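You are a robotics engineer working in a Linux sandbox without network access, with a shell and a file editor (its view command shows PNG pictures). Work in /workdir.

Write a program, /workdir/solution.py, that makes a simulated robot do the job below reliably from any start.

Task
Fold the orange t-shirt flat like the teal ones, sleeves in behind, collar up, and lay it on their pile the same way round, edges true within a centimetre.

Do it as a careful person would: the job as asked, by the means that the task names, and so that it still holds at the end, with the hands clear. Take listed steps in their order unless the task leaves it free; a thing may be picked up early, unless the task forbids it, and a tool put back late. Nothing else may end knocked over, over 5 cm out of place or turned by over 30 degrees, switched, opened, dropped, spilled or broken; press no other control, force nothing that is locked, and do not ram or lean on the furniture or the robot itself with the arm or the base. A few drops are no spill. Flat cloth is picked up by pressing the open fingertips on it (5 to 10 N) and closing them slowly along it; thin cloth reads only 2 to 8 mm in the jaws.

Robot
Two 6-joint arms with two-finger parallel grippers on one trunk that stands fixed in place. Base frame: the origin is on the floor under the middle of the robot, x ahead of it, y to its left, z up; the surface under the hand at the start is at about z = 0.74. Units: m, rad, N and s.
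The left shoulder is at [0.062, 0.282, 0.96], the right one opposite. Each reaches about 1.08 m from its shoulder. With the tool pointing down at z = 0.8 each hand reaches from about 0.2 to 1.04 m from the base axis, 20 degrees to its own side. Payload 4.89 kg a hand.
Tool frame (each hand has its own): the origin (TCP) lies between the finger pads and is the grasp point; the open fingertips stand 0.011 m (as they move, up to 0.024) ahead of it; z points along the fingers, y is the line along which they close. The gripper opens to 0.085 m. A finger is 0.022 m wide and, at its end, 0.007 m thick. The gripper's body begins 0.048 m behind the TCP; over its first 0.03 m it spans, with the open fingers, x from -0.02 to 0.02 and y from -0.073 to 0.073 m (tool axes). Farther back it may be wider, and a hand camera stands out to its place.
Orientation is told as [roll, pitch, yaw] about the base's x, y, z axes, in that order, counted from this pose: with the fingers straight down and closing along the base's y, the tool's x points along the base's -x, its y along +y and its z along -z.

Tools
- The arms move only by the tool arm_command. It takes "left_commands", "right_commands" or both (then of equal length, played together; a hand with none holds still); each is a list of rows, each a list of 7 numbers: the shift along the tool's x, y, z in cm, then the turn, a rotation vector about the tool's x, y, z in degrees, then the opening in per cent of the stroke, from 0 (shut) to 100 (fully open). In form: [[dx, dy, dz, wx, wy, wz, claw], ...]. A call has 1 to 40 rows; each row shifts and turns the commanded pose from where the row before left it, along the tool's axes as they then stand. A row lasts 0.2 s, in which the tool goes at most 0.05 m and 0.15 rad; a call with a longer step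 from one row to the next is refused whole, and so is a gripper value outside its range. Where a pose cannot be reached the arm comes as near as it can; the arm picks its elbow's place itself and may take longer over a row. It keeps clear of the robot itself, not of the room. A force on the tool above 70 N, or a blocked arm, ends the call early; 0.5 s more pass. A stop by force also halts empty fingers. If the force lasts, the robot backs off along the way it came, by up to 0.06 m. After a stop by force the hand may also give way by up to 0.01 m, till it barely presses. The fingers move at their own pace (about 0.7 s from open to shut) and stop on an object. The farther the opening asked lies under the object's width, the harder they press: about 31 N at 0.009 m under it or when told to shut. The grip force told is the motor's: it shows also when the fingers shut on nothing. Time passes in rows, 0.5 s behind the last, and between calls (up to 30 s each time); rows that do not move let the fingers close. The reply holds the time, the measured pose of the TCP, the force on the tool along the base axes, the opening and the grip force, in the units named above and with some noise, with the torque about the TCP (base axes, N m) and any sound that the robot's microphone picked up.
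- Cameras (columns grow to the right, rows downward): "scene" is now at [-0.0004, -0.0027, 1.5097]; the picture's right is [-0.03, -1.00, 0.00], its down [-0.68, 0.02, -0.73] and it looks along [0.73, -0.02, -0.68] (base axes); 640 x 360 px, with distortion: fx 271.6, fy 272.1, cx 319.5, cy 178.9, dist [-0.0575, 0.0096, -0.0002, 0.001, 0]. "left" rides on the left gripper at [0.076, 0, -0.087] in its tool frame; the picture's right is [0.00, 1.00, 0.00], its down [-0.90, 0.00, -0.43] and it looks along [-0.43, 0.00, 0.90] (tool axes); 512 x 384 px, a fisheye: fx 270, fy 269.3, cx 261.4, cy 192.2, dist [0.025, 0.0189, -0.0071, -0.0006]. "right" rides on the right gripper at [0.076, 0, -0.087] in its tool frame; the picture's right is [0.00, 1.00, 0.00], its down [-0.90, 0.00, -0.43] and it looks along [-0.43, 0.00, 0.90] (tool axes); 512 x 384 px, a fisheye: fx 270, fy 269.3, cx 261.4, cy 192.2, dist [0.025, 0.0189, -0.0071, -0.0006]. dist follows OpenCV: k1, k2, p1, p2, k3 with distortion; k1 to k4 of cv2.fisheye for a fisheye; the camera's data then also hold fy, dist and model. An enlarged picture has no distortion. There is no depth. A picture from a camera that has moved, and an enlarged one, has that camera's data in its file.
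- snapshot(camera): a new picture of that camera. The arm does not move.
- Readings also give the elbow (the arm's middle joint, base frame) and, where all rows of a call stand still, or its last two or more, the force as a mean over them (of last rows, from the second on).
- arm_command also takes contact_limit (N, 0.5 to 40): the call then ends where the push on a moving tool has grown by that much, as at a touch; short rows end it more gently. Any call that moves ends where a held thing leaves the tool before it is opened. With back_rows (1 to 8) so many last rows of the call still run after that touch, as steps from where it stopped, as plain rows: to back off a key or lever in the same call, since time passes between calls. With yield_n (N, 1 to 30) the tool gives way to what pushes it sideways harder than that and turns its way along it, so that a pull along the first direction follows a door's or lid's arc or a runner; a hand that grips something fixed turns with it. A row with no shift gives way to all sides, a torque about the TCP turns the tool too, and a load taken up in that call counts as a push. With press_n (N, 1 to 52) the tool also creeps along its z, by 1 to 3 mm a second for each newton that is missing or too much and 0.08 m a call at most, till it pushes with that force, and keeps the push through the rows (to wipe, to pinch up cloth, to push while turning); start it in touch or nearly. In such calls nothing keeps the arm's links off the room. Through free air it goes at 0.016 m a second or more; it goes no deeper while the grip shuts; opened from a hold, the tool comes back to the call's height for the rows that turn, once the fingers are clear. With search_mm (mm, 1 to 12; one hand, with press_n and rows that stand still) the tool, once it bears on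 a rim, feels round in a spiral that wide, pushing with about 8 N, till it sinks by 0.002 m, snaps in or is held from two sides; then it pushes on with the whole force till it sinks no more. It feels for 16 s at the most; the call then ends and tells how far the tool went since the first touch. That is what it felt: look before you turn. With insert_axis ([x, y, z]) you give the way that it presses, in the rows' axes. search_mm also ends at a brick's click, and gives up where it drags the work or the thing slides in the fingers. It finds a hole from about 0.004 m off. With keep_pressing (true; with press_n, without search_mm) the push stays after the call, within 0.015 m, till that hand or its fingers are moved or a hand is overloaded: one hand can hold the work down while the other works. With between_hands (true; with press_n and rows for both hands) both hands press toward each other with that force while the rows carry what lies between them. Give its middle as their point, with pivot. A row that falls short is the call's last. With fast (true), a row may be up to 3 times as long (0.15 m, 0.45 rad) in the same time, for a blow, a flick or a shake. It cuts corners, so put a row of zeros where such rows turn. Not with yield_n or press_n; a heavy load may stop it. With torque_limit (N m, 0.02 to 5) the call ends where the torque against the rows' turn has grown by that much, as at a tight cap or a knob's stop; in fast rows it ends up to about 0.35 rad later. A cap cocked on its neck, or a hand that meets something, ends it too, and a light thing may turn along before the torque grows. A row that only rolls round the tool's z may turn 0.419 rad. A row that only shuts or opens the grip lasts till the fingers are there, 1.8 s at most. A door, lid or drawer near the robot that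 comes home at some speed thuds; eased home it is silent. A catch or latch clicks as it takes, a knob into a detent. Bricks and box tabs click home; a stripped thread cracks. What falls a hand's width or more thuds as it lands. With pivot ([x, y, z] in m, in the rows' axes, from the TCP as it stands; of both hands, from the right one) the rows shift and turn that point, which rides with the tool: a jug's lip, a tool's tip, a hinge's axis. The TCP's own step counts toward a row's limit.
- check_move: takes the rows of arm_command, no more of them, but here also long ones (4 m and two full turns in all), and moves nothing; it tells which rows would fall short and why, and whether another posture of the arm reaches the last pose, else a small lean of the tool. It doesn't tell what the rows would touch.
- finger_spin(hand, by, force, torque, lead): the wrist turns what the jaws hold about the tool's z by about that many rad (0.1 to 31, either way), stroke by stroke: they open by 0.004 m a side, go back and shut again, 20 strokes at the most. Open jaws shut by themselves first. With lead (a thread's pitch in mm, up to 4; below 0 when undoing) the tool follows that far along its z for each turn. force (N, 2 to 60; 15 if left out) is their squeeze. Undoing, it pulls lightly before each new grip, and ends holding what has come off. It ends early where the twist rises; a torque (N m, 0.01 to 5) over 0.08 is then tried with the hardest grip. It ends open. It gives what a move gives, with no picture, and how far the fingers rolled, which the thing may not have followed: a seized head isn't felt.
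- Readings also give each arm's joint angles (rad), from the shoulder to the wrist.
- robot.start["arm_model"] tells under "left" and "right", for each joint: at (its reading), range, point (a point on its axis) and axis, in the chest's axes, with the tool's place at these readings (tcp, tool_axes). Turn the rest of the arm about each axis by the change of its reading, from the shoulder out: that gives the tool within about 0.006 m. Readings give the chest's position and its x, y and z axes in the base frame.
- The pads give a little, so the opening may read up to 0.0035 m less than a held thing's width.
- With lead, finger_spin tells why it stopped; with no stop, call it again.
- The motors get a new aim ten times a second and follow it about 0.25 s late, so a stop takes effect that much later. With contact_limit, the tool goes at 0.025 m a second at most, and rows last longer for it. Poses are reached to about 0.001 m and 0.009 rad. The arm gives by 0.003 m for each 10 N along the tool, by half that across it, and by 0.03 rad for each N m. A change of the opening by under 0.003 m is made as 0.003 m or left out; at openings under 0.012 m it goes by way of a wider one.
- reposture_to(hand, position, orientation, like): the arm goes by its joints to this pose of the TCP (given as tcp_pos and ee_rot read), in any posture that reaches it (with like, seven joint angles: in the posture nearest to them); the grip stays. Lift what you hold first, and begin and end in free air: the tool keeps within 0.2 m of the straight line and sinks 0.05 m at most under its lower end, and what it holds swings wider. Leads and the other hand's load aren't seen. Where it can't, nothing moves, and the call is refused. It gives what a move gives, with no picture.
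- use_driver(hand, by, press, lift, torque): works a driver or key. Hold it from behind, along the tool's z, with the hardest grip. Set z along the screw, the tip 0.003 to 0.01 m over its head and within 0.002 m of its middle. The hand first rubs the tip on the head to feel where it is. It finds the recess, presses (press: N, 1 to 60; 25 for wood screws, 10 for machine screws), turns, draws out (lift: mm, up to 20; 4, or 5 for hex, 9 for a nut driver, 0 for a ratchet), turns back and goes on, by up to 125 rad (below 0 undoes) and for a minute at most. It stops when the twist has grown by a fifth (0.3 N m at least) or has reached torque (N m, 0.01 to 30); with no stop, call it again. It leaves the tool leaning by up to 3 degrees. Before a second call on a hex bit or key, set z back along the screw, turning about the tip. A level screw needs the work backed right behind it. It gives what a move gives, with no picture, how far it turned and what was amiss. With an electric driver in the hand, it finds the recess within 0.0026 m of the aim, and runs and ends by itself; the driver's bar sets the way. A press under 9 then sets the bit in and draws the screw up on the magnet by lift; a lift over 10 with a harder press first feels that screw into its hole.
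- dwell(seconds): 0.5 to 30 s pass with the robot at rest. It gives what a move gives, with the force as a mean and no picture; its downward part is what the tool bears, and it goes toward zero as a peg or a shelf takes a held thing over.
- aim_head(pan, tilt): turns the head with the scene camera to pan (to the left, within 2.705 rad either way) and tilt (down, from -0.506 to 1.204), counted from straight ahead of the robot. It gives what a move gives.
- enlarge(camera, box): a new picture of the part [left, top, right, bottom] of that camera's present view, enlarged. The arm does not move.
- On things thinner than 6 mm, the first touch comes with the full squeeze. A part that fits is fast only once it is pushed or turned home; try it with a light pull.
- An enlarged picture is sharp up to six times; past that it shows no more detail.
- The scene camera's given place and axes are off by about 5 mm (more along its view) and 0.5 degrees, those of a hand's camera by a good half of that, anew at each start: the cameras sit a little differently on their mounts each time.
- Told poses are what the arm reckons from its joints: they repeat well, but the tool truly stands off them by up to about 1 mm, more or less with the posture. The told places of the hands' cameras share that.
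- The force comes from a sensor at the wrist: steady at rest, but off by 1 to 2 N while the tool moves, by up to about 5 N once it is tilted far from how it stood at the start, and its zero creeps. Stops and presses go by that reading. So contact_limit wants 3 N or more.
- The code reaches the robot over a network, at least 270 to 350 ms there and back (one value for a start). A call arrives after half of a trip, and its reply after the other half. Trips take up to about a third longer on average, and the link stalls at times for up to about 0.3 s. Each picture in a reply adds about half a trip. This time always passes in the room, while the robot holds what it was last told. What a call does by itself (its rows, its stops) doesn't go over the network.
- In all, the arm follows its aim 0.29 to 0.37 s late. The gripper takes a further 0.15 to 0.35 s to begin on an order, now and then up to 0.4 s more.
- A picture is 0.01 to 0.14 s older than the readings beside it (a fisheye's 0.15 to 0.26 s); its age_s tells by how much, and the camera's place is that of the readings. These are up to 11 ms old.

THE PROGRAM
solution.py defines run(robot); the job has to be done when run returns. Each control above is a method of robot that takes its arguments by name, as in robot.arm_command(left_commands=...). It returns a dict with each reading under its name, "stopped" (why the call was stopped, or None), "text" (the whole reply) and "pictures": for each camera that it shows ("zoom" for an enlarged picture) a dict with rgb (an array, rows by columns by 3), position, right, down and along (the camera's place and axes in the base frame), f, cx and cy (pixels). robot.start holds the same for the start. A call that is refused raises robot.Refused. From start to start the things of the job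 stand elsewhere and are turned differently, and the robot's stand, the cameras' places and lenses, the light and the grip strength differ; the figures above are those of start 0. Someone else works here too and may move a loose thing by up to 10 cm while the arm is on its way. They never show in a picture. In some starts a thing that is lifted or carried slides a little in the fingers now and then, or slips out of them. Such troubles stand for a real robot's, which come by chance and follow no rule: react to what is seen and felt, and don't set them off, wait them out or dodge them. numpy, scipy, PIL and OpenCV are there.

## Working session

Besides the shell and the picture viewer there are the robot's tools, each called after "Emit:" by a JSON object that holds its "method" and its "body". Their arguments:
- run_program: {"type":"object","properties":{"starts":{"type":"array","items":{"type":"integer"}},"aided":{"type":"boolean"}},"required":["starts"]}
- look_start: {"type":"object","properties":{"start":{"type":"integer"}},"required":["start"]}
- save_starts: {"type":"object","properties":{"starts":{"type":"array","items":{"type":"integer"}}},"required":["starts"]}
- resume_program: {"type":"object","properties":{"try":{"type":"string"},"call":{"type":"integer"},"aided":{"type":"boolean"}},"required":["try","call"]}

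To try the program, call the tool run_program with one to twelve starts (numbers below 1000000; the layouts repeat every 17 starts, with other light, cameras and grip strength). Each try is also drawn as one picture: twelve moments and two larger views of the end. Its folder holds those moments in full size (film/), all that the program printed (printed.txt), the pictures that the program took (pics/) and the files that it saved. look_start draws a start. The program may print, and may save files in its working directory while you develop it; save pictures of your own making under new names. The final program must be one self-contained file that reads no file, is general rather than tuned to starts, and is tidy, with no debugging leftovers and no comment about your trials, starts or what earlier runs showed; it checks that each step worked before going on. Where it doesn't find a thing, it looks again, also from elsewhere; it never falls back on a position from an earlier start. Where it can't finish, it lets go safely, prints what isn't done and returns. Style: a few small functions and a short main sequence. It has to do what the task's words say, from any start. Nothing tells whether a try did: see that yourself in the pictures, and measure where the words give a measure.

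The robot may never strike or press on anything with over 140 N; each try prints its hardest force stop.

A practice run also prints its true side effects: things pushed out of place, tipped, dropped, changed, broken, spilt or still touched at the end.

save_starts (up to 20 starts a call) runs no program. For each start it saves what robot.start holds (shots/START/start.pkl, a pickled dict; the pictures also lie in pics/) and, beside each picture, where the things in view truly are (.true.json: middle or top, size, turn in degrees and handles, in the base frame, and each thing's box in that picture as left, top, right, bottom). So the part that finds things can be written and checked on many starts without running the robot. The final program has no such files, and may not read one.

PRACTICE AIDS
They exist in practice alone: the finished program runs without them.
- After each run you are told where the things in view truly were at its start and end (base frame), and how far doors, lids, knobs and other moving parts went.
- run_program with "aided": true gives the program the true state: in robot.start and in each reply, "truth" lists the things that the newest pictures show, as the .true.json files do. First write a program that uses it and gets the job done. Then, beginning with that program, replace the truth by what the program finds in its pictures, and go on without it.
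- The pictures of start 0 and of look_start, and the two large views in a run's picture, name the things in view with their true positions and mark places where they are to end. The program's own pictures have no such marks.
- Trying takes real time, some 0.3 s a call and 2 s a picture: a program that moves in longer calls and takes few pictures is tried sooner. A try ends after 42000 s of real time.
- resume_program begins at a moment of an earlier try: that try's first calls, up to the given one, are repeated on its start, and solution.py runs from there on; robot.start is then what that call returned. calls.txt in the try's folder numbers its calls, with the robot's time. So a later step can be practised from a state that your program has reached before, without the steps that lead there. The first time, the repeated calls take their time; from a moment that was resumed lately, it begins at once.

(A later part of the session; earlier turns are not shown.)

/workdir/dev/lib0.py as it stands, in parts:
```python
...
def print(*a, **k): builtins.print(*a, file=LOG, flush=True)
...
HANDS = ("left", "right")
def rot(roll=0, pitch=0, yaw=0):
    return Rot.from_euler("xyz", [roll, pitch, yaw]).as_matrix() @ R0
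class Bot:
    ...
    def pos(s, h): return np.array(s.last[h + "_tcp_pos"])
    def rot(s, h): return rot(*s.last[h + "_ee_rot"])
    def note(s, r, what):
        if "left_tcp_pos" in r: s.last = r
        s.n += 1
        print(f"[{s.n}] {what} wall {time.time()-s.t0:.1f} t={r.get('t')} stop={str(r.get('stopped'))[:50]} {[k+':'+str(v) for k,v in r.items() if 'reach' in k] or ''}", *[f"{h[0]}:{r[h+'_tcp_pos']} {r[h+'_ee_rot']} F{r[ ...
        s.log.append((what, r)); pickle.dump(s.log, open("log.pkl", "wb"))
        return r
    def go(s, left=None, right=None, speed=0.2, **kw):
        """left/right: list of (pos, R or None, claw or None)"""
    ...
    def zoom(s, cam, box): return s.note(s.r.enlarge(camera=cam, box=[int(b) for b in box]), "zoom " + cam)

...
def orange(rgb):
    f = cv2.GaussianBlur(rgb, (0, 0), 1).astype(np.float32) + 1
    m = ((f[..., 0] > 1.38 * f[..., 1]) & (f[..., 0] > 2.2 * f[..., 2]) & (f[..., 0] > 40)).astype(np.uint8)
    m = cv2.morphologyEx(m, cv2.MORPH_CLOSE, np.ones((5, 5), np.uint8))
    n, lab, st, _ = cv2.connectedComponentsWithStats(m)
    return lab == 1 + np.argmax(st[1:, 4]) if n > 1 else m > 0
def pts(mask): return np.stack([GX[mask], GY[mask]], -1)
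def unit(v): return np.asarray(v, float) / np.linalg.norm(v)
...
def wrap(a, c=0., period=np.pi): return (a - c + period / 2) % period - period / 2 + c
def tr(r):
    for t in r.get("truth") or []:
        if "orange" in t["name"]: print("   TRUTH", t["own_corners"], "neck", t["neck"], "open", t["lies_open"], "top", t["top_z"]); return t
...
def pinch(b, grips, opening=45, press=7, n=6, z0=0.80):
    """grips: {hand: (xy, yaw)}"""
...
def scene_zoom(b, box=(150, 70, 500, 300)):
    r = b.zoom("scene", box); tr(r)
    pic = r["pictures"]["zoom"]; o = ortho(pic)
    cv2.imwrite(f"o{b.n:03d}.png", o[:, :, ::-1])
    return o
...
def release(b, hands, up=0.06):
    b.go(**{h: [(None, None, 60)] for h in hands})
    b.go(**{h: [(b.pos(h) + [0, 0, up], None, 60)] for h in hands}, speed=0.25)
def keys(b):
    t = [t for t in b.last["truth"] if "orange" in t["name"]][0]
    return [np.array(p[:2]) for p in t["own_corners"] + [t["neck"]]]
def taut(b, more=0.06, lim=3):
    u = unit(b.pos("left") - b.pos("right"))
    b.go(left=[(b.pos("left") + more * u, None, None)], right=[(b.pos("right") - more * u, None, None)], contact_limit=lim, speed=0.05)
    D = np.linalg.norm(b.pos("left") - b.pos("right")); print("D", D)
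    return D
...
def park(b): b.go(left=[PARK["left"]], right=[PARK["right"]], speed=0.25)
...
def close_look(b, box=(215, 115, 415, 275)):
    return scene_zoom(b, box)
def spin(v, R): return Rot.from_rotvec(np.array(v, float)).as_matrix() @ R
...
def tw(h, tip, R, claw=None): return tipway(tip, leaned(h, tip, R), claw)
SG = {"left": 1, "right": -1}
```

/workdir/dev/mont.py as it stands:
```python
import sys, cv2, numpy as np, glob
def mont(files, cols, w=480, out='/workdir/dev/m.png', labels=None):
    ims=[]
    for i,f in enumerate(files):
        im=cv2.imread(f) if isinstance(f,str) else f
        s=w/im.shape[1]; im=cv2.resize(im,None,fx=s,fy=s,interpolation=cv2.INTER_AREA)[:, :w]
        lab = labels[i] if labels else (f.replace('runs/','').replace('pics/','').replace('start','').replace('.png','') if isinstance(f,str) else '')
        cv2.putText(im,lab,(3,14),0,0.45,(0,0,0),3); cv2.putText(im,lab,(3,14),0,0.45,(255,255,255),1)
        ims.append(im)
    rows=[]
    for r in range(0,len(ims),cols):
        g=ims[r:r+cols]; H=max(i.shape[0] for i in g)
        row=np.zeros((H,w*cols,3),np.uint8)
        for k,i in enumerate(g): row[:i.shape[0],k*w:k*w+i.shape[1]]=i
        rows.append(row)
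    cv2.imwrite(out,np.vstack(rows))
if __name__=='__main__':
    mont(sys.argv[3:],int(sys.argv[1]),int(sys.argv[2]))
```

View /workdir/dev/m.png

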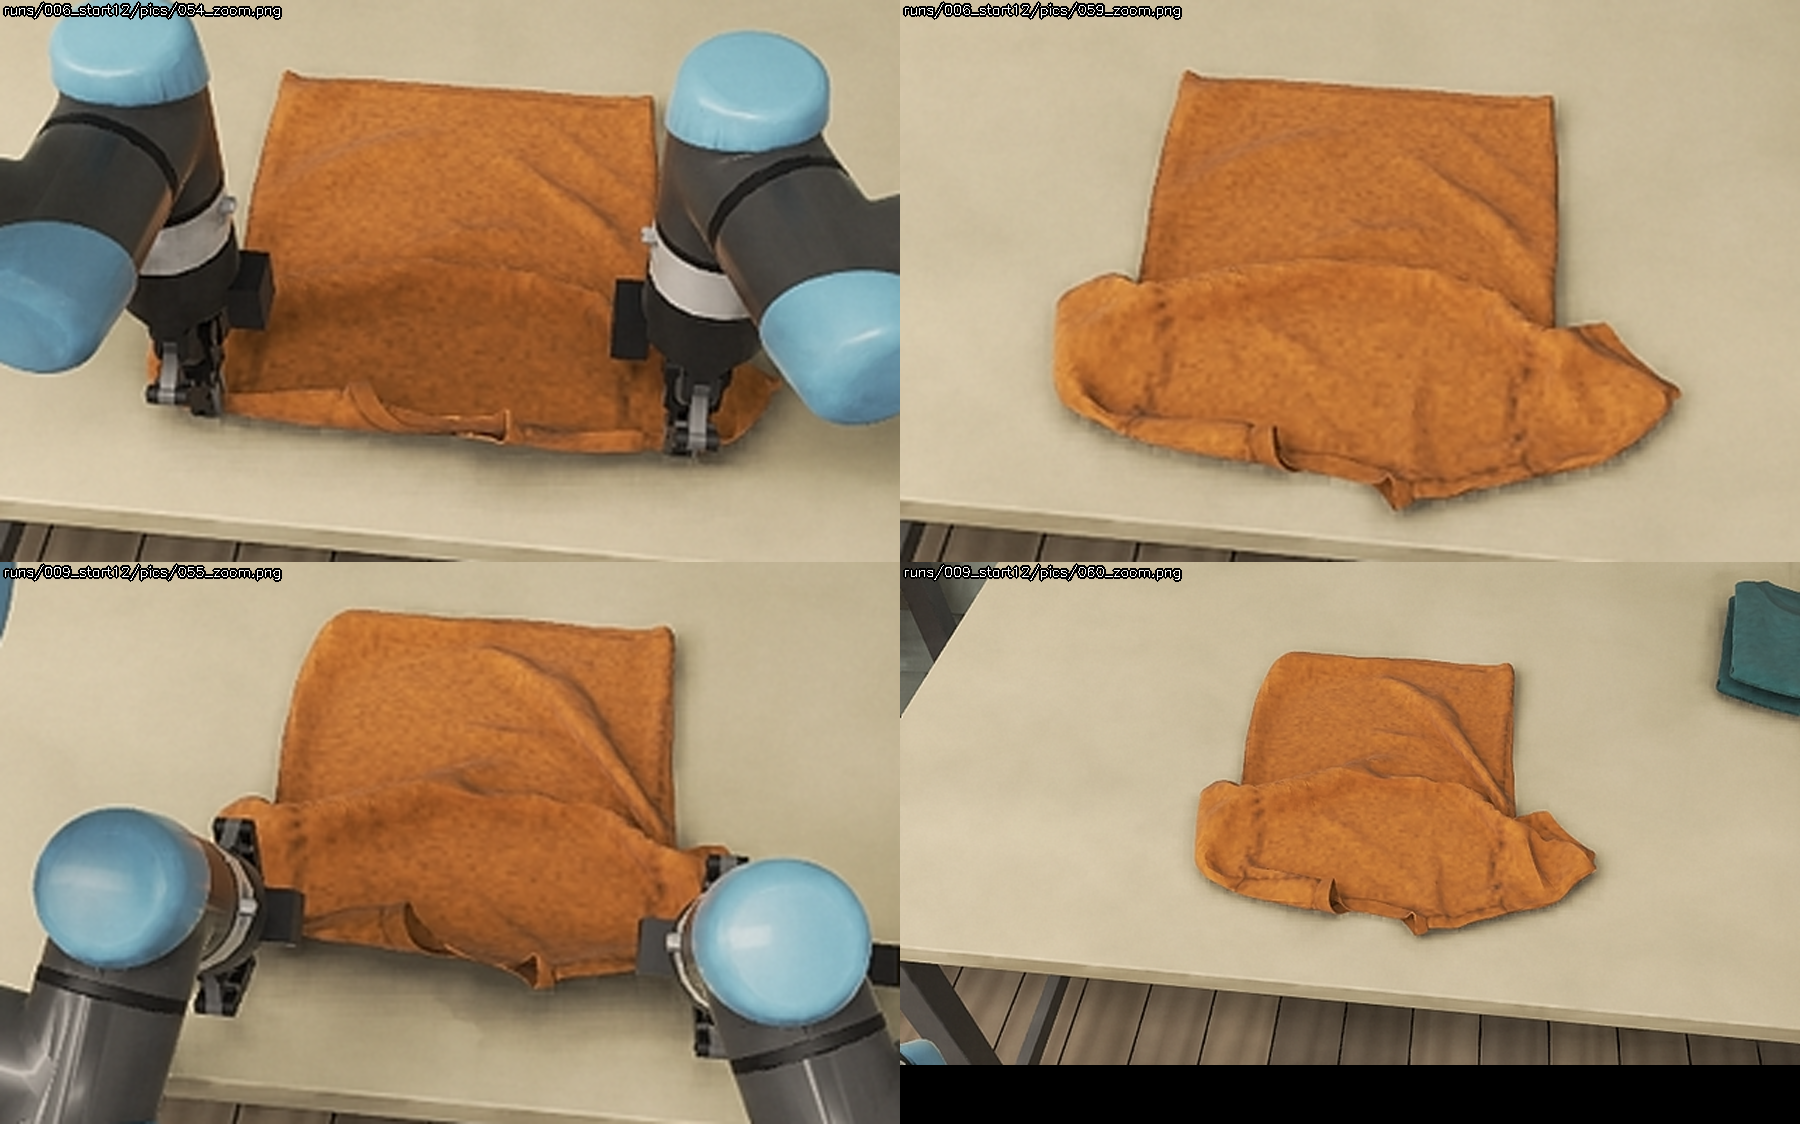

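```bash
cd /workdir; grep -h TRUTH runs/005_start12/log.txt runs/006_start12/log.txt runs/007_start12/log.txt; cat > dev/e8.py <<'E'
def run(robot):
    b = Bot(robot)
    D = 0.305; yc = 0.06
    def way(pts, lean=0.6, claw=None):
        return {h: [tw(h, [x, yc + SG[h] * D / 2, z], spin([0, -lean, 0], rot(0, 0, -SG[h] * np.pi / 2)), claw) for x, z in pts] for h in HANDS}
    tr(b.go(**way([(0.85, 1.19), (0.99, 1.18)]), speed=0.25))
    for i in range(2): tr(b.note(robot.dwell(seconds=0.5), "dwell"))
    tr(b.go(**way([(0.99, 1.13), (0.93, 1.09)]), speed=0.15))
    b.zoom("scene", [150, 30, 450, 260])
    tr(b.go(**way([(0.76, 0.96)]), speed=0.2))
    b.zoom("scene", [150, 30, 450, 260])
    tr(b.go(**way([(0.62, 0.83), (0.555, 0.765)]), speed=0.2))
    scene_zoom(b)
    b.go(**way([(0.555, 0.757)], claw=30))
    b.go(**way([(0.50, 0.752), (0.48, 0.82)], claw=30))
    park(b)
    close_look(b, (205, 95, 425, 265))
E
cat dev/lib0.py dev/e8.py > solution.py
```

```text
   TRUTH [[0.502, 0.355, 0.783], [0.642, 0.205, 0.753], [0.498, -0.081, 0.776], [0.737, 0.287, 0.743]] neck [0.632, 0.051, 0.742] open 0.55 top 0.796
   TRUTH [[0.695, 0.24, 0.926], [0.681, -0.068, 0.94], [0.701, -0.169, 1.225], [0.706, 0.345, 1.225]] neck [0.706, 0.086, 1.162] open 0.12 top 1.245
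   TRUTH [[0.814, 0.233, 0.747], [0.791, -0.067, 0.742], [0.519, -0.164, 0.749], [0.527, 0.338, 0.75]] neck [0.592, 0.088, 0.749] open 0.69 top 0.777
   TRUTH [[0.817, 0.234, 0.745], [0.784, -0.074, 0.742], [0.519, -0.138, 0.75], [0.525, 0.341, 0.754]] neck [0.593, 0.1, 0.746] open 0.71 top 0.766
   TRUTH [[0.502, 0.355, 0.783], [0.642, 0.205, 0.753], [0.498, -0.081, 0.776], [0.737, 0.287, 0.743]] neck [0.632, 0.051, 0.742] open 0.55 top 0.796
   TRUTH [[0.651, 0.238, 0.841], [0.66, -0.033, 0.844], [0.691, -0.146, 1.147], [0.672, 0.296, 1.129]] neck [0.723, 0.088, 1.212] open 0.17 top 1.241
   TRUTH [[0.867, 0.254, 0.742], [0.864, -0.054, 0.742], [0.571, -0.143, 0.742], [0.581, 0.272, 0.741]] neck [0.51, 0.088, 0.776] open 0.84 top 0.795
   TRUTH [[0.867, 0.254, 0.742], [0.864, -0.054, 0.742], [0.565, -0.143, 0.742], [0.578, 0.272, 0.741]] neck [0.485, 0.087, 0.744] open 0.88 top 0.777
   TRUTH [[0.817, 0.234, 0.745], [0.784, -0.074, 0.742], [0.519, -0.138, 0.75], [0.525, 0.341, 0.754]] neck [0.593, 0.1, 0.746] open 0.71 top 0.766
   TRUTH [[0.598, 0.218, 1.196], [0.595, -0.059, 1.194], [0.594, -0.097, 0.878], [0.574, 0.268, 0.88]] neck [0.558, 0.081, 0.812] open 0.18 top 1.214
   TRUTH [[0.938, 0.214, 0.76], [0.939, -0.054, 0.761], [0.661, -0.075, 0.741], [0.642, 0.213, 0.741]] neck [0.52, 0.072, 0.742] open 0.88 top 0.778
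   TRUTH [[0.944, 0.233, 0.742], [0.939, -0.068, 0.742], [0.661, -0.075, 0.741], [0.642, 0.213, 0.741]] neck [0.52, 0.072, 0.742] open 0.92 top 0.778
```

Emit:
{"method": "resume_program", "body": {"try": "006_start12", "call": 35, "aided": true}}

```text
start 12: the program ran to its end; ended at 117 s after 13 calls; force stops 0; side effects: none; picture: runs/010_start12/film.png
truly, at the start (base frame, m): orange t-shirt middle [0.85, -0.078, 0.766], its own corners (two of the hem, then the upper outer ends) [[0.865, -0.09, 0.741], [0.849, -0.025, 0.741], [0.839, 0.016, 0.745], [0.892, -0.168, 0.741]], the middle of its top edge [0.883, 0.032, 0.741], 24% lying open
truly, at the end (base frame, m): orange t-shirt middle [0.691, 0.07, 0.746], its own corners (two of the hem, then the upper outer ends) [[0.909, 0.226, 0.744], [0.903, -0.069, 0.742], [0.597, -0.159, 0.749], [0.609, 0.233, 0.741]], the middle of its top edge [0.524, 0.067, 0.745], 88% lying open
```

```bash
cd /workdir; cut -c1-170 runs/010_start12/log.txt; python3 dev/mont.py 2 900 runs/010_start12/pics/*zoom.png
```

```text
[1] go8 wall 35.5 t=98.7 stop=None  l:[0.9764, 0.2139, 1.1978] [0.656, -0.011, -1.567] F[0.0, 0.0, 0.0] w0.0029 r:[0.9735, -0.0942, 1.1959] [-0.806, -0.065, 1.574] F[-1.1
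   TRUTH [[0.989, 0.22, 0.817], [0.99, -0.055, 0.821], [0.974, -0.162, 1.133], [0.961, 0.26, 1.103]] neck [1.025, 0.066, 1.188] open 0.16 top 1.225
[2] dwell wall 52.0 t=100.0 stop=None  l:[0.9763, 0.2136, 1.1979] [0.656, -0.011, -1.567] F[-0.4, 0.1, -0.4] w0.0029 r:[0.9734, -0.0939, 1.1957] [-0.806, -0.065, 1.574] F
   TRUTH [[0.96, 0.225, 0.819], [0.962, -0.059, 0.822], [0.97, -0.162, 1.133], [0.958, 0.265, 1.106]] neck [1.026, 0.065, 1.185] open 0.17 top 1.224
[3] dwell wall 67.7 t=101.2 stop=None  l:[0.9763, 0.2136, 1.1979] [0.656, -0.011, -1.567] F[-0.4, 0.1, -0.3] w0.0029 r:[0.9734, -0.0939, 1.1957] [-0.806, -0.065, 1.574] F
   TRUTH [[0.949, 0.223, 0.82], [0.957, -0.059, 0.822], [0.971, -0.162, 1.134], [0.957, 0.266, 1.107]] neck [1.026, 0.065, 1.185] open 0.17 top 1.224
[4] go5 wall 92.6 t=103.4 stop=None  l:[0.9167, 0.2124, 1.1093] [0.604, -0.002, -1.569] F[-0.6, 0.5, 0.2] w0.0029 r:[0.9165, -0.0927, 1.1094] [-0.6, -0.005, 1.574] F[-1.0
   TRUTH [[0.949, 0.235, 0.742], [0.939, -0.064, 0.742], [0.91, -0.161, 1.045], [0.896, 0.262, 1.017]] neck [0.969, 0.066, 1.092] open 0.17 top 1.132
[5] zoom scene wall 96.5 t=None stop=None 
[6] go6 wall 125.7 t=106.1 stop=None  l:[0.7464, 0.2137, 0.9797] [0.599, 0.004, -1.569] F[0.4, 0.2, -0.5] w0.0029 r:[0.7472, -0.0925, 0.9788] [-0.604, 0.0, 1.567] F[-1.0,
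   TRUTH [[0.948, 0.224, 0.745], [0.938, -0.065, 0.742], [0.742, -0.16, 0.913], [0.726, 0.256, 0.885]] neck [0.796, 0.066, 0.964] open 0.46 top 1.003
[7] zoom scene wall 130.4 t=None stop=None 
[8] go8 wall 165.4 t=109.3 stop=None  l:[0.5413, 0.2127, 0.7843] [0.601, -0.005, -1.578] F[0.1, 0.7, 0.7] w0.0029 r:[0.5412, -0.0937, 0.7847] [-0.593, 0.0, 1.574] F[-0.2,
   TRUTH [[0.909, 0.226, 0.744], [0.903, -0.069, 0.742], [0.597, -0.16, 0.748], [0.609, 0.233, 0.741]] neck [0.537, 0.067, 0.78] open 0.85 top 0.798
[9] zoom scene wall 169.5 t=None stop=None 
   TRUTH [[0.909, 0.226, 0.744], [0.903, -0.069, 0.742], [0.597, -0.16, 0.748], [0.609, 0.233, 0.741]] neck [0.539, 0.067, 0.78] open 0.85 top 0.798
[10] go1 wall 193.1 t=111.6 stop=None  l:[0.5423, 0.2127, 0.7762] [0.598, 0.004, -1.569] F[-0.2, 1.2, 0.2] w0.0255 r:[0.5423, -0.0934, 0.7765] [-0.6, 0.0, 1.567] F[-0.8, 
[11] go4 wall 206.9 t=113.3 stop=None  l:[0.467, 0.2121, 0.8382] [0.6, 0.004, -1.571] F[0.3, 0.7, -0.3] w0.0255 r:[0.4658, -0.0917, 0.8377] [-0.603, 0.003, 1.574] F[-0.8,
[12] go12 wall 211.8 t=116.8 stop=None  l:[0.4494, 0.6009, 0.9986] [-0.011, 0.002, 0.005] F[0.0, 0.5, 0.1] w0.0853 r:[0.4507, -0.5501, 1.0011] [-0.002, 0.0, 0.0] F[-0.4, 
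[13] zoom scene wall 212.8 t=None stop=None 
   TRUTH [[0.909, 0.226, 0.744], [0.903, -0.069, 0.742], [0.597, -0.159, 0.749], [0.609, 0.233, 0.741]] neck [0.524, 0.067, 0.745] open 0.88 top 0.779
```

View /workdir/dev/m.png

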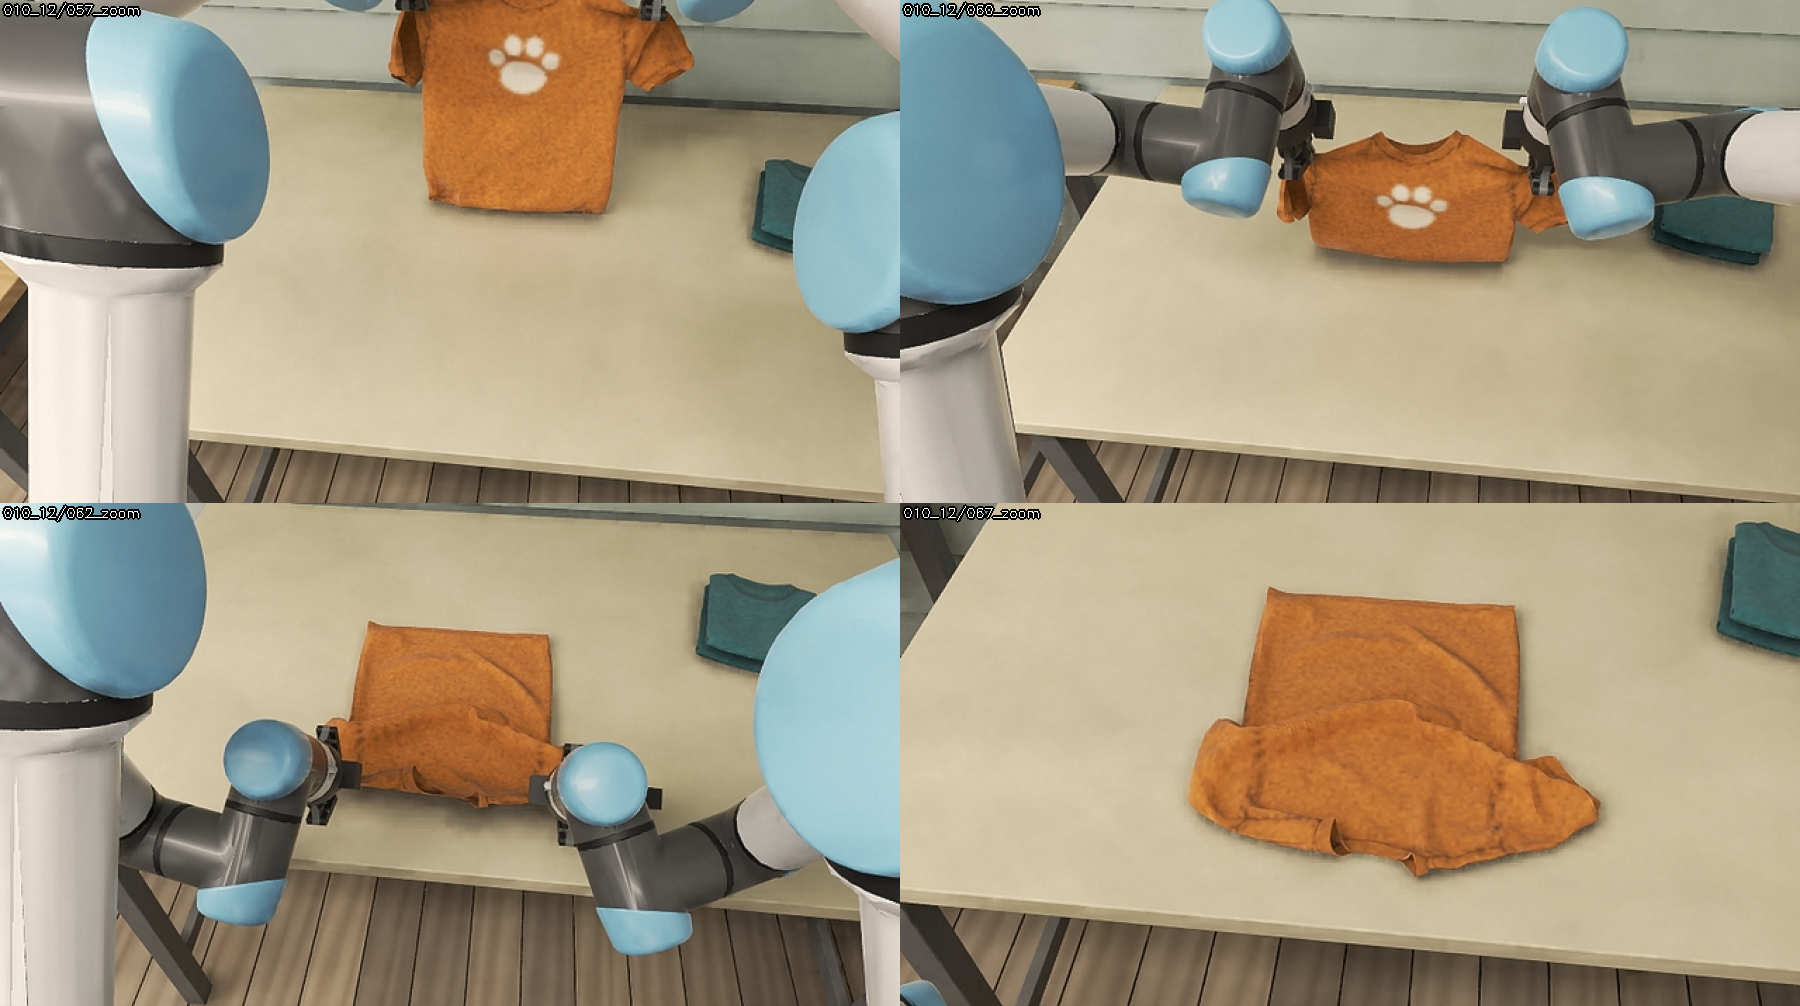

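```bash
cd /workdir; cat runs/005_start12/calls.txt | tail -16; ls runs/008_start12/pics; python3 dev/mont.py 2 900 runs/008_start12/pics/*zoom.png
```

```text
27 73.2 s enlarge
28 75.1 s arm_command
29 76.5 s arm_command
30 79.6 s arm_command
31 81.1 s arm_command
32 89.1 s arm_command
33 90.4 s arm_command
34 93.2 s arm_command
35 95.8 s arm_command
36 96.0 s enlarge
37 101.2 s arm_command
38 101.5 s enlarge
39 103.6 s arm_command
40 105.0 s arm_command
41 108.5 s arm_command
42 108.7 s enlarge
071_zoom.json
071_zoom.png
077_zoom.json
077_zoom.png
088_zoom.json
088_zoom.png
100_zoom.json
100_zoom.png
```

View /workdir/dev/m.png

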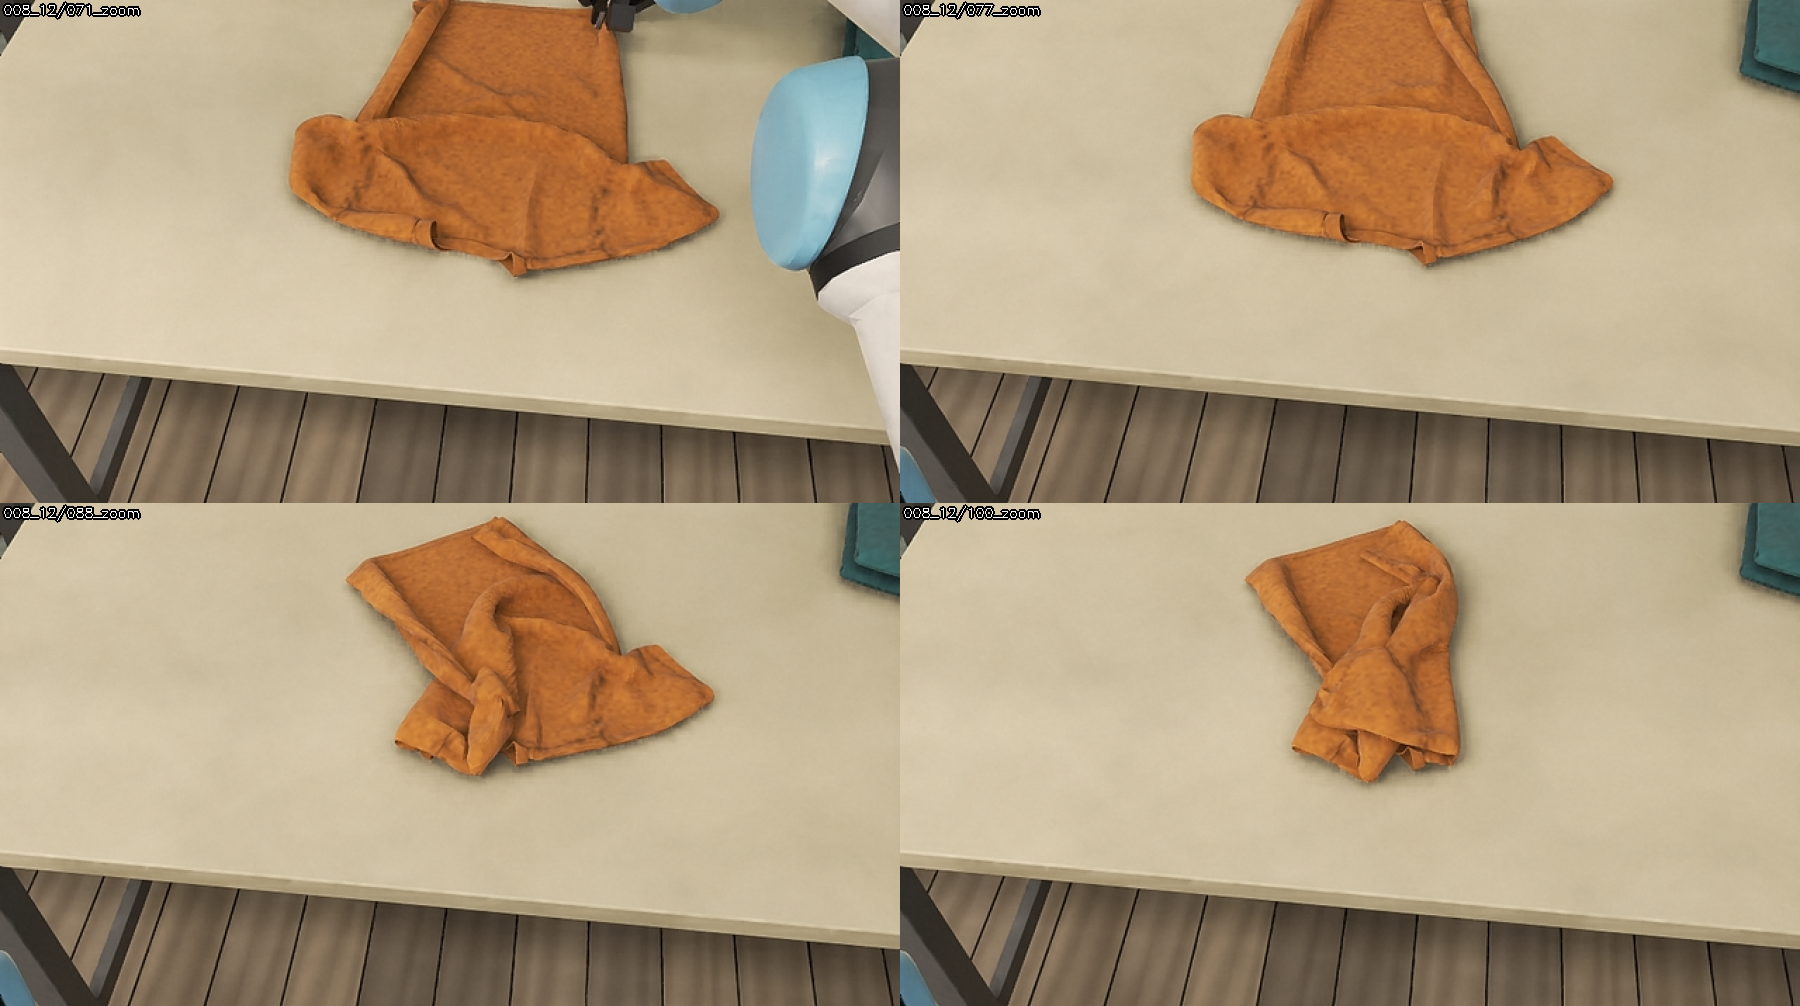

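```bash
cd /workdir; python3 - <<'E'
import cv2, sys
sys.path.insert(0,'dev')
from mont import mont
L=[('runs/010_start12/pics/067_zoom.png',(200,180,520,290)),('runs/010_start12/pics/060_zoom.png',(250,70,480,200)),('runs/010_start12/pics/057_zoom.png',(260,0,510,160)),('runs/007_start12/pics/068_zoom.png',(220,150,460,290))]
ims=[cv2.imread(f)[b[1]:b[3],b[0]:b[2]] for f,b in L]
mont([cv2.resize(i,(900,int(900*i.shape[0]/i.shape[1])),interpolation=cv2.INTER_CUBIC) for i in ims],2,900,labels=[f for f,b in L])
E
```

```text
(no output)
```

View /workdir/dev/m.png

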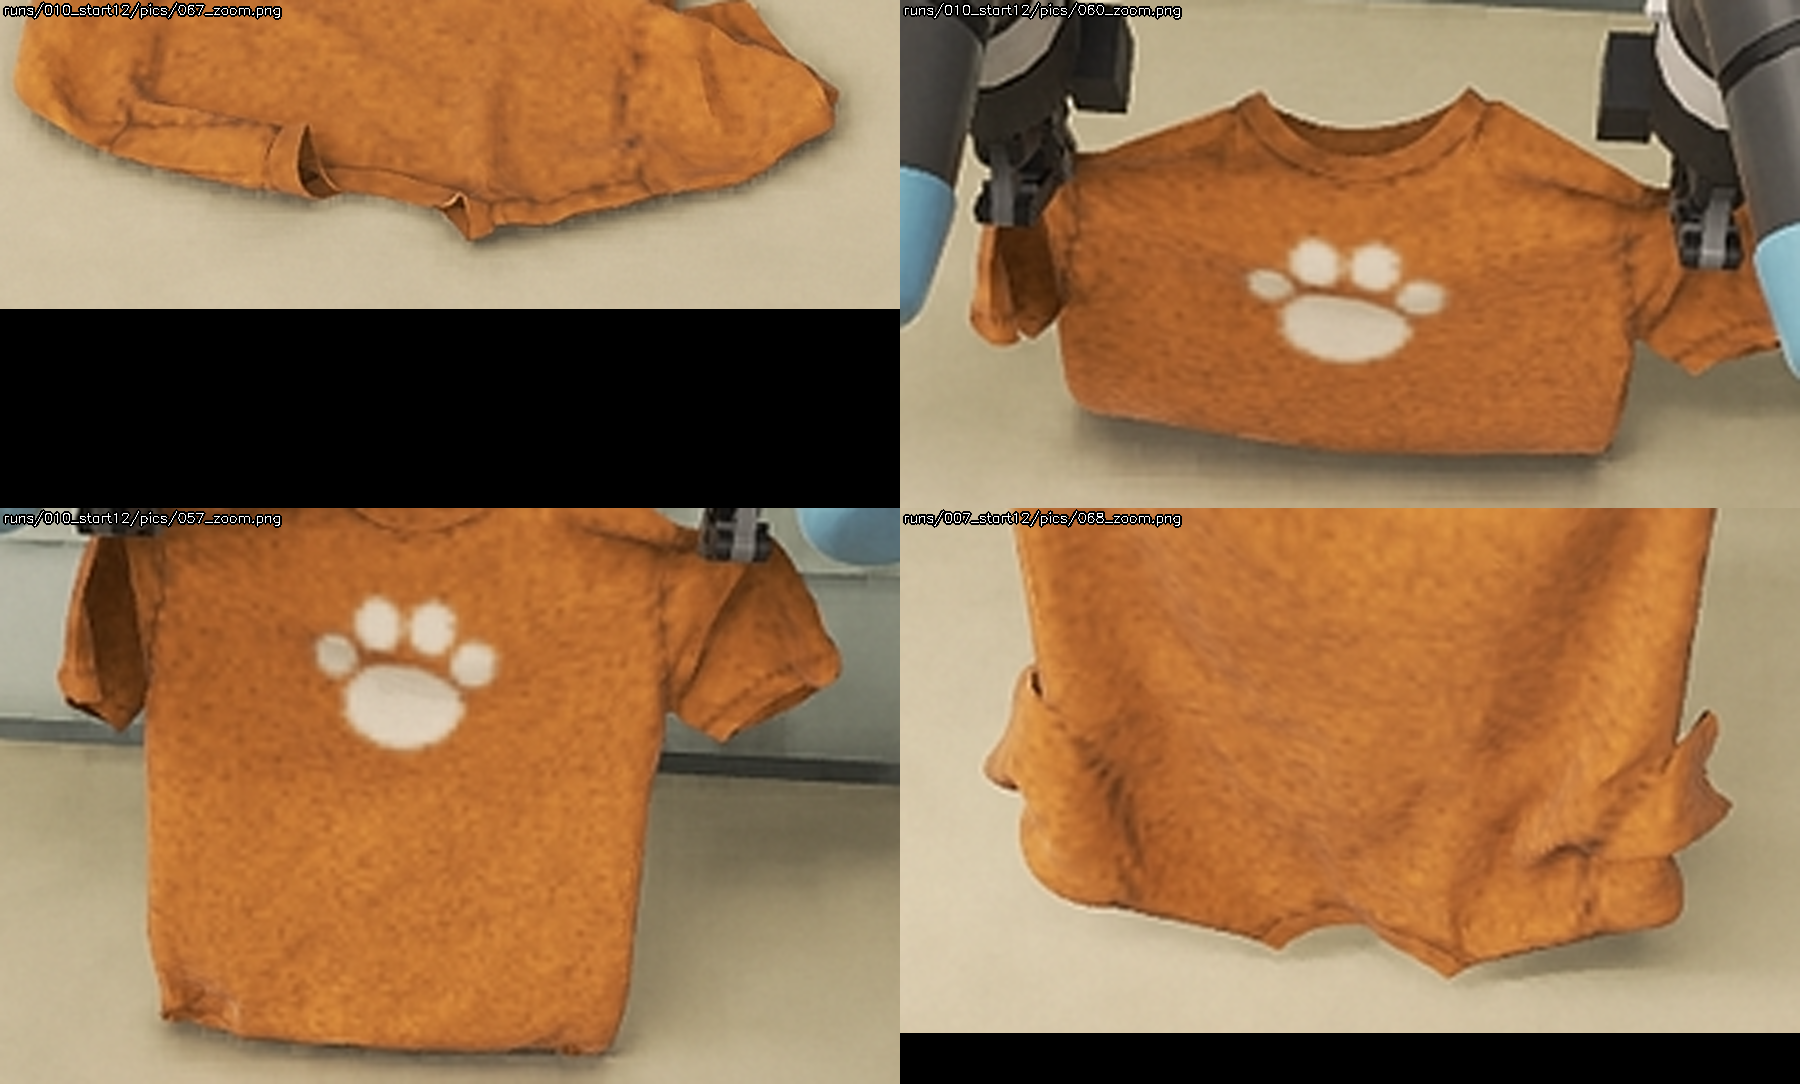

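```bash
cd /workdir; python3 - <<'E'
import pickle
s=pickle.load(open('shots/0/start.pkl','rb'))
for h in ('left','right'):
    m=s['arm_model'][h]
    print(h, [ (j['at'],j['range']) for j in (m['joints'] if 'joints' in m else m) ] if not isinstance(m,dict) or 'joints' in m else m)
E
cat > dev/e9.py <<'E'
def edge_point(P, S, N, d, inset):
    e = unit(N - S); n = np.array([-e[1], e[0]]); n *= np.sign(n @ (P.mean(0) - S))
    q = S + d * e; band = P[(np.abs((P - q) @ e) < 0.005) & (np.abs((P - q) @ n) < 0.07)]; q = band[np.argmin(band @ n)]
    return q + inset * n, e
def pair(b, way, yc, D, Rl, Rr, speed=0.2, claw=None):
    R = {"left": Rl, "right": Rr}
    return b.go(**{h: [tw(h, [x, yc + SG[h] * D / 2, z], spin([0, -l, 0], R[h]), claw) for x, z, l in way] for h in HANDS}, speed=speed)
def run(robot):
    b = Bot(robot)
    release(b, ["right"])
    b.go(right=[([0.55, -0.3, 0.95], rot(), 45)], speed=0.25)
    P = pts(orange(scene_zoom(b)))
    H0, H1, S0, S1, N = keys(b)
    g, e = edge_point(P, S1, N, 0.115, 0.014)
    pinch(b, {"right": (g, wrap(np.arctan2(e[1], e[0]) - np.pi / 2, -0.5))}, n=3)
    b.go(**{h: [(b.pos(h) + [0, 0, 0.08], None, None)] for h in HANDS})
    Rl, Rr = rot(0, 0, -np.pi / 2), rot(0, 0, -np.pi / 2)
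    pair(b, [(0.62, 1.2, 0)], 0.15, 0.33, Rl, Rr, speed=0.25)
    D = taut(b) - 0.01
    tr(b.zoom("scene", [120, 0, 440, 260]))
    pair(b, [(0.53, 1.17, 0), (0.55, 1.12, 0), (0.72, 0.94, 0), (0.88, 0.80, 0), (0.92, 0.755, 0)], 0.15, D, Rl, Rr)
    scene_zoom(b)
    release(b, HANDS); park(b)
    close_look(b, (185, 95, 425, 265))
E
cat dev/lib0.py dev/e9.py > solution.py
```

```text
left {'at': [-0.01257, 0.33755, 0.0, 1.41948, 1.75667, 1.57027, -0.01292], 'range': [[-2.96706, 2.96706], [-1.65806, 1.95477], [0.0, 0.0], [0.03491, 2.86234], [-1.15192, 4.76475], [-2.96706, 2.96706], [-3.05433, 3.05433]], 'point': [[0.06, 0.42, 0.0], [0.0617, 0.282, 0.0], [0.0617, 0.282, 0.0], [0.2008, 0.4148, 0.401], [0.586, 0.4196, 0.3284], [0.5876, 0.2926, 0.3284], [0.6876, 0.2938, 0.2284]], 'axis': [[0.0, 0.0, -1.0], [-0.0125, 0.9999, 0.0], [0.0, 0.0, 0.0], [-0.0125, 0.9999, 0.0], [0.0125, -0.9999, 0.0], [0.9999, 0.0125, -0.0003], [0.0003, 0.0005, 1.0]], 'slides': [False, False, False, False, False, False, False], 'tcp': [0.6875, 0.2937, 0.0864], 'tool_axes': [[-1.0, 0.0004, 0.0003], [0.0004, 1.0, -0.0005], [-0.0003, -0.0005, -1.0]]}
right {'at': [0.0007, 0.01274, 0.0, 1.73556, 1.74865, 1.57115, 0.00157], 'range': [[-2.96706, 2.96706], [-1.65806, 1.95477], [0.0, 0.0], [0.03491, 2.86234], [-1.15192, 4.76475], [-2.96706, 2.96706], [-3.05433, 3.05433]], 'point': [[0.06, -0.42, 0.0], [0.0599, -0.282, 0.0], [0.0599, -0.282, 0.0], [0.0654, -0.413, 0.425], [0.4512, -0.4127, 0.3557], [0.4512, -0.2857, 0.3557], [0.5512, -0.2857, 0.2558]], 'axis': [[0.0, 0.0, 1.0], [-0.0007, 1.0, 0.0], [0.0, 0.0, 0.0], [-0.0007, 1.0, 0.0], [0.0007, -1.0, 0.0], [-1.0, -0.0007, -0.0003], [0.0003, -0.0003, -1.0]], 'slides': [False, False, False, False, False, False, False], 'tcp': [0.5512, -0.2858, 0.1137], 'tool_axes':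 [[-1.0, 0.001, -0.0003], [0.001, 1.0, -0.0003], [0.0003, -0.0003, -1.0]]}
```

Emit:
{"method": "resume_program", "body": {"try": "004_start12", "call": 26, "aided": true}}

```text
start 12: the program ran to its end; ended at 115 s after 17 calls; force stops 0; side effects: none; picture: runs/011_start12/film.png
truly, at the start (base frame, m): orange t-shirt middle [0.85, -0.078, 0.766], its own corners (two of the hem, then the upper outer ends) [[0.865, -0.09, 0.741], [0.849, -0.025, 0.741], [0.839, 0.016, 0.745], [0.892, -0.168, 0.741]], the middle of its top edge [0.883, 0.032, 0.741], 24% lying open
truly, at the end (base frame, m): orange t-shirt middle [0.796, 0.145, 0.745], its own corners (two of the hem, then the upper outer ends) [[0.932, 0.318, 0.78], [0.666, 0.369, 0.751], [0.563, 0.047, 0.741], [0.882, 0.051, 0.741]], the middle of its top edge [0.802, -0.042, 0.742], 87% lying open
```

```bash
cd /workdir; cut -c1-230 runs/011_start12/log.txt; python3 dev/mont.py 2 900 runs/011_start12/pics/*zoom.png
```

```text
[1] go1 wall 24.8 t=74.7 stop=None  l:[0.4989, 0.3732, 0.8005] [-0.002, 0.002, -1.262] F[-0.2, -0.3, -0.4] w0.0036 r:[0.5007, -0.0738, 0.8005] [-0.002, 0.005, 1.276] F[0.0, 0.6, 0.6] w0.0512
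[2] go2 wall 43.8 t=76.0 stop=None  l:[0.4989, 0.3732, 0.8005] [-0.002, 0.002, -1.264] F[-0.4, -0.1, -0.3] w0.0036 r:[0.5009, -0.0738, 0.8604] [-0.003, 0.003, 1.276] F[-0.3, 1.1, 0.3] w0.0512
[3] go10 wall 93.8 t=79.6 stop=None  l:[0.4989, 0.3731, 0.8005] [-0.002, 0.002, -1.264] F[-0.2, 0.1, -0.1] w0.0036 r:[0.5502, -0.3003, 0.9493] [0.002, -0.002, 0.006] F[0.3, 1.2, -0.2] w0.038
[4] zoom scene wall 98.2 t=None stop=None 
   TRUTH [[0.502, 0.355, 0.783], [0.64, 0.213, 0.753], [0.476, -0.062, 0.747], [0.74, 0.29, 0.742]] neck [0.628, 0.059, 0.742] open 0.6 top 0.792
[5] go15 wall 153.1 t=84.0 stop=None  l:[0.499, 0.373, 0.8005] [-0.002, 0.002, -1.262] F[-0.3, -0.6, -0.3] w0.0036 r:[0.7073, 0.1758, 0.7714] [-0.004, 0.007, -0.456] F[-0.4, 0.0, -0.1] w0.038
[6] go5 wall 170.9 t=85.5 stop=stopped in row 3 (right hand): the force on the to  l:[0.499, 0.3729, 0.8006] [-0.002, 0.002, -1.262] F[-0.4, -0.6, -0.1] w0.0036 r:[0.7063, 0.1753, 0.7654] [0.002, 0.0, -0.455] F[-0.1, 0.5, 2.1] w0.
[7] close wall 285.2 t=93.1 stop=None  l:[0.4989, 0.3729, 0.8007] [-0.002, 0.002, -1.262] F[-0.3, -0.5, -0.2] w0.0036 r:[0.7069, 0.1757, 0.7665] [0.002, 0.003, -0.456] F[-1.0, 0.1, 6.6] w0.0044
['t: 93.1']
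[8] go2 wall 306.1 t=94.4 stop=None  l:[0.499, 0.3728, 0.8804] [-0.003, 0.002, -1.262] F[0.1, 0.0, -0.5] w0.0036 r:[0.7065, 0.1755, 0.8431] [0.0, 0.003, -0.456] F[0.4, 1.0, 0.1] w0.0039
[9] go9 wall 344.5 t=97.1 stop=None  l:[0.6189, 0.3149, 1.2231] [0.0, -0.002, -1.569] F[0.0, -0.4, -0.6] w0.0036 r:[0.6192, -0.0139, 1.2237] [0.002, -0.002, -1.571] F[0.7, 2.1, -0.9] w0.0039
[10] go6 wall 366.3 t=98.8 stop=stopped in row 2 (left hand): the force on the too  l:[0.62, 0.3254, 1.2234] [0.001, -0.002, -1.569] F[-0.8, -2.0, -0.7] w0.0036 r:[0.6195, -0.024, 1.223] [0.002, -0.002, -1.569] F[0.3, 3.4, -0.6] w
D 0.349400586719599
[11] zoom scene wall 371.5 t=None stop=None 
   TRUTH [[0.618, 0.307, 1.205], [0.591, 0.366, 0.941], [0.6, 0.048, 0.84], [0.653, 0.031, 1.121]] neck [0.625, -0.042, 1.071] open 0.16 top 1.214
[12] go20 wall 458.8 t=105.1 stop=None  l:[0.9196, 0.3203, 0.7781] [0.001, -0.002, -1.569] F[0.0, -1.7, 0.5] w0.0036 r:[0.9158, -0.0217, 0.7781] [0.162, 0.073, -1.566] F[-0.4, 2.5, 0.1] w0.0039
[13] zoom scene wall 463.9 t=None stop=None 
   TRUTH [[0.918, 0.302, 0.76], [0.664, 0.37, 0.751], [0.563, 0.047, 0.742], [0.882, 0.05, 0.741]] neck [0.803, -0.042, 0.742] open 0.84 top 0.769
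[14] go1 wall 501.0 t=108.6 stop=None  l:[0.9198, 0.3195, 0.7781] [0.002, -0.002, -1.574] F[-0.7, 0.1, 0.3] w0.0512 r:[0.9158, -0.0216, 0.7782] [0.162, 0.075, -1.564] F[-0.2, 1.6, -0.3] w0.0512
[15] go2 wall 515.1 t=110.0 stop=None  l:[0.9201, 0.3199, 0.8373] [0.002, -0.002, -1.574] F[0.2, -0.2, -0.4] w0.0512 r:[0.9161, -0.0216, 0.8372] [0.162, 0.075, -1.564] F[0.0, 1.2, 0.6] w0.0512
[16] go15 wall 528.8 t=114.0 stop=None  l:[0.4501, 0.5987, 1.0029] [0.005, 0.002, 0.002] F[-0.6, 0.0, -0.2] w0.0853 r:[0.4483, -0.5494, 0.9994] [0.005, -0.002, 0.002] F[0.4, 0.2, 0.2] w0.0853
[17] zoom scene wall 530.4 t=None stop=None 
   TRUTH [[0.932, 0.318, 0.78], [0.666, 0.369, 0.751], [0.563, 0.047, 0.741], [0.882, 0.051, 0.741]] neck [0.802, -0.042, 0.742] open 0.87 top 0.781
```

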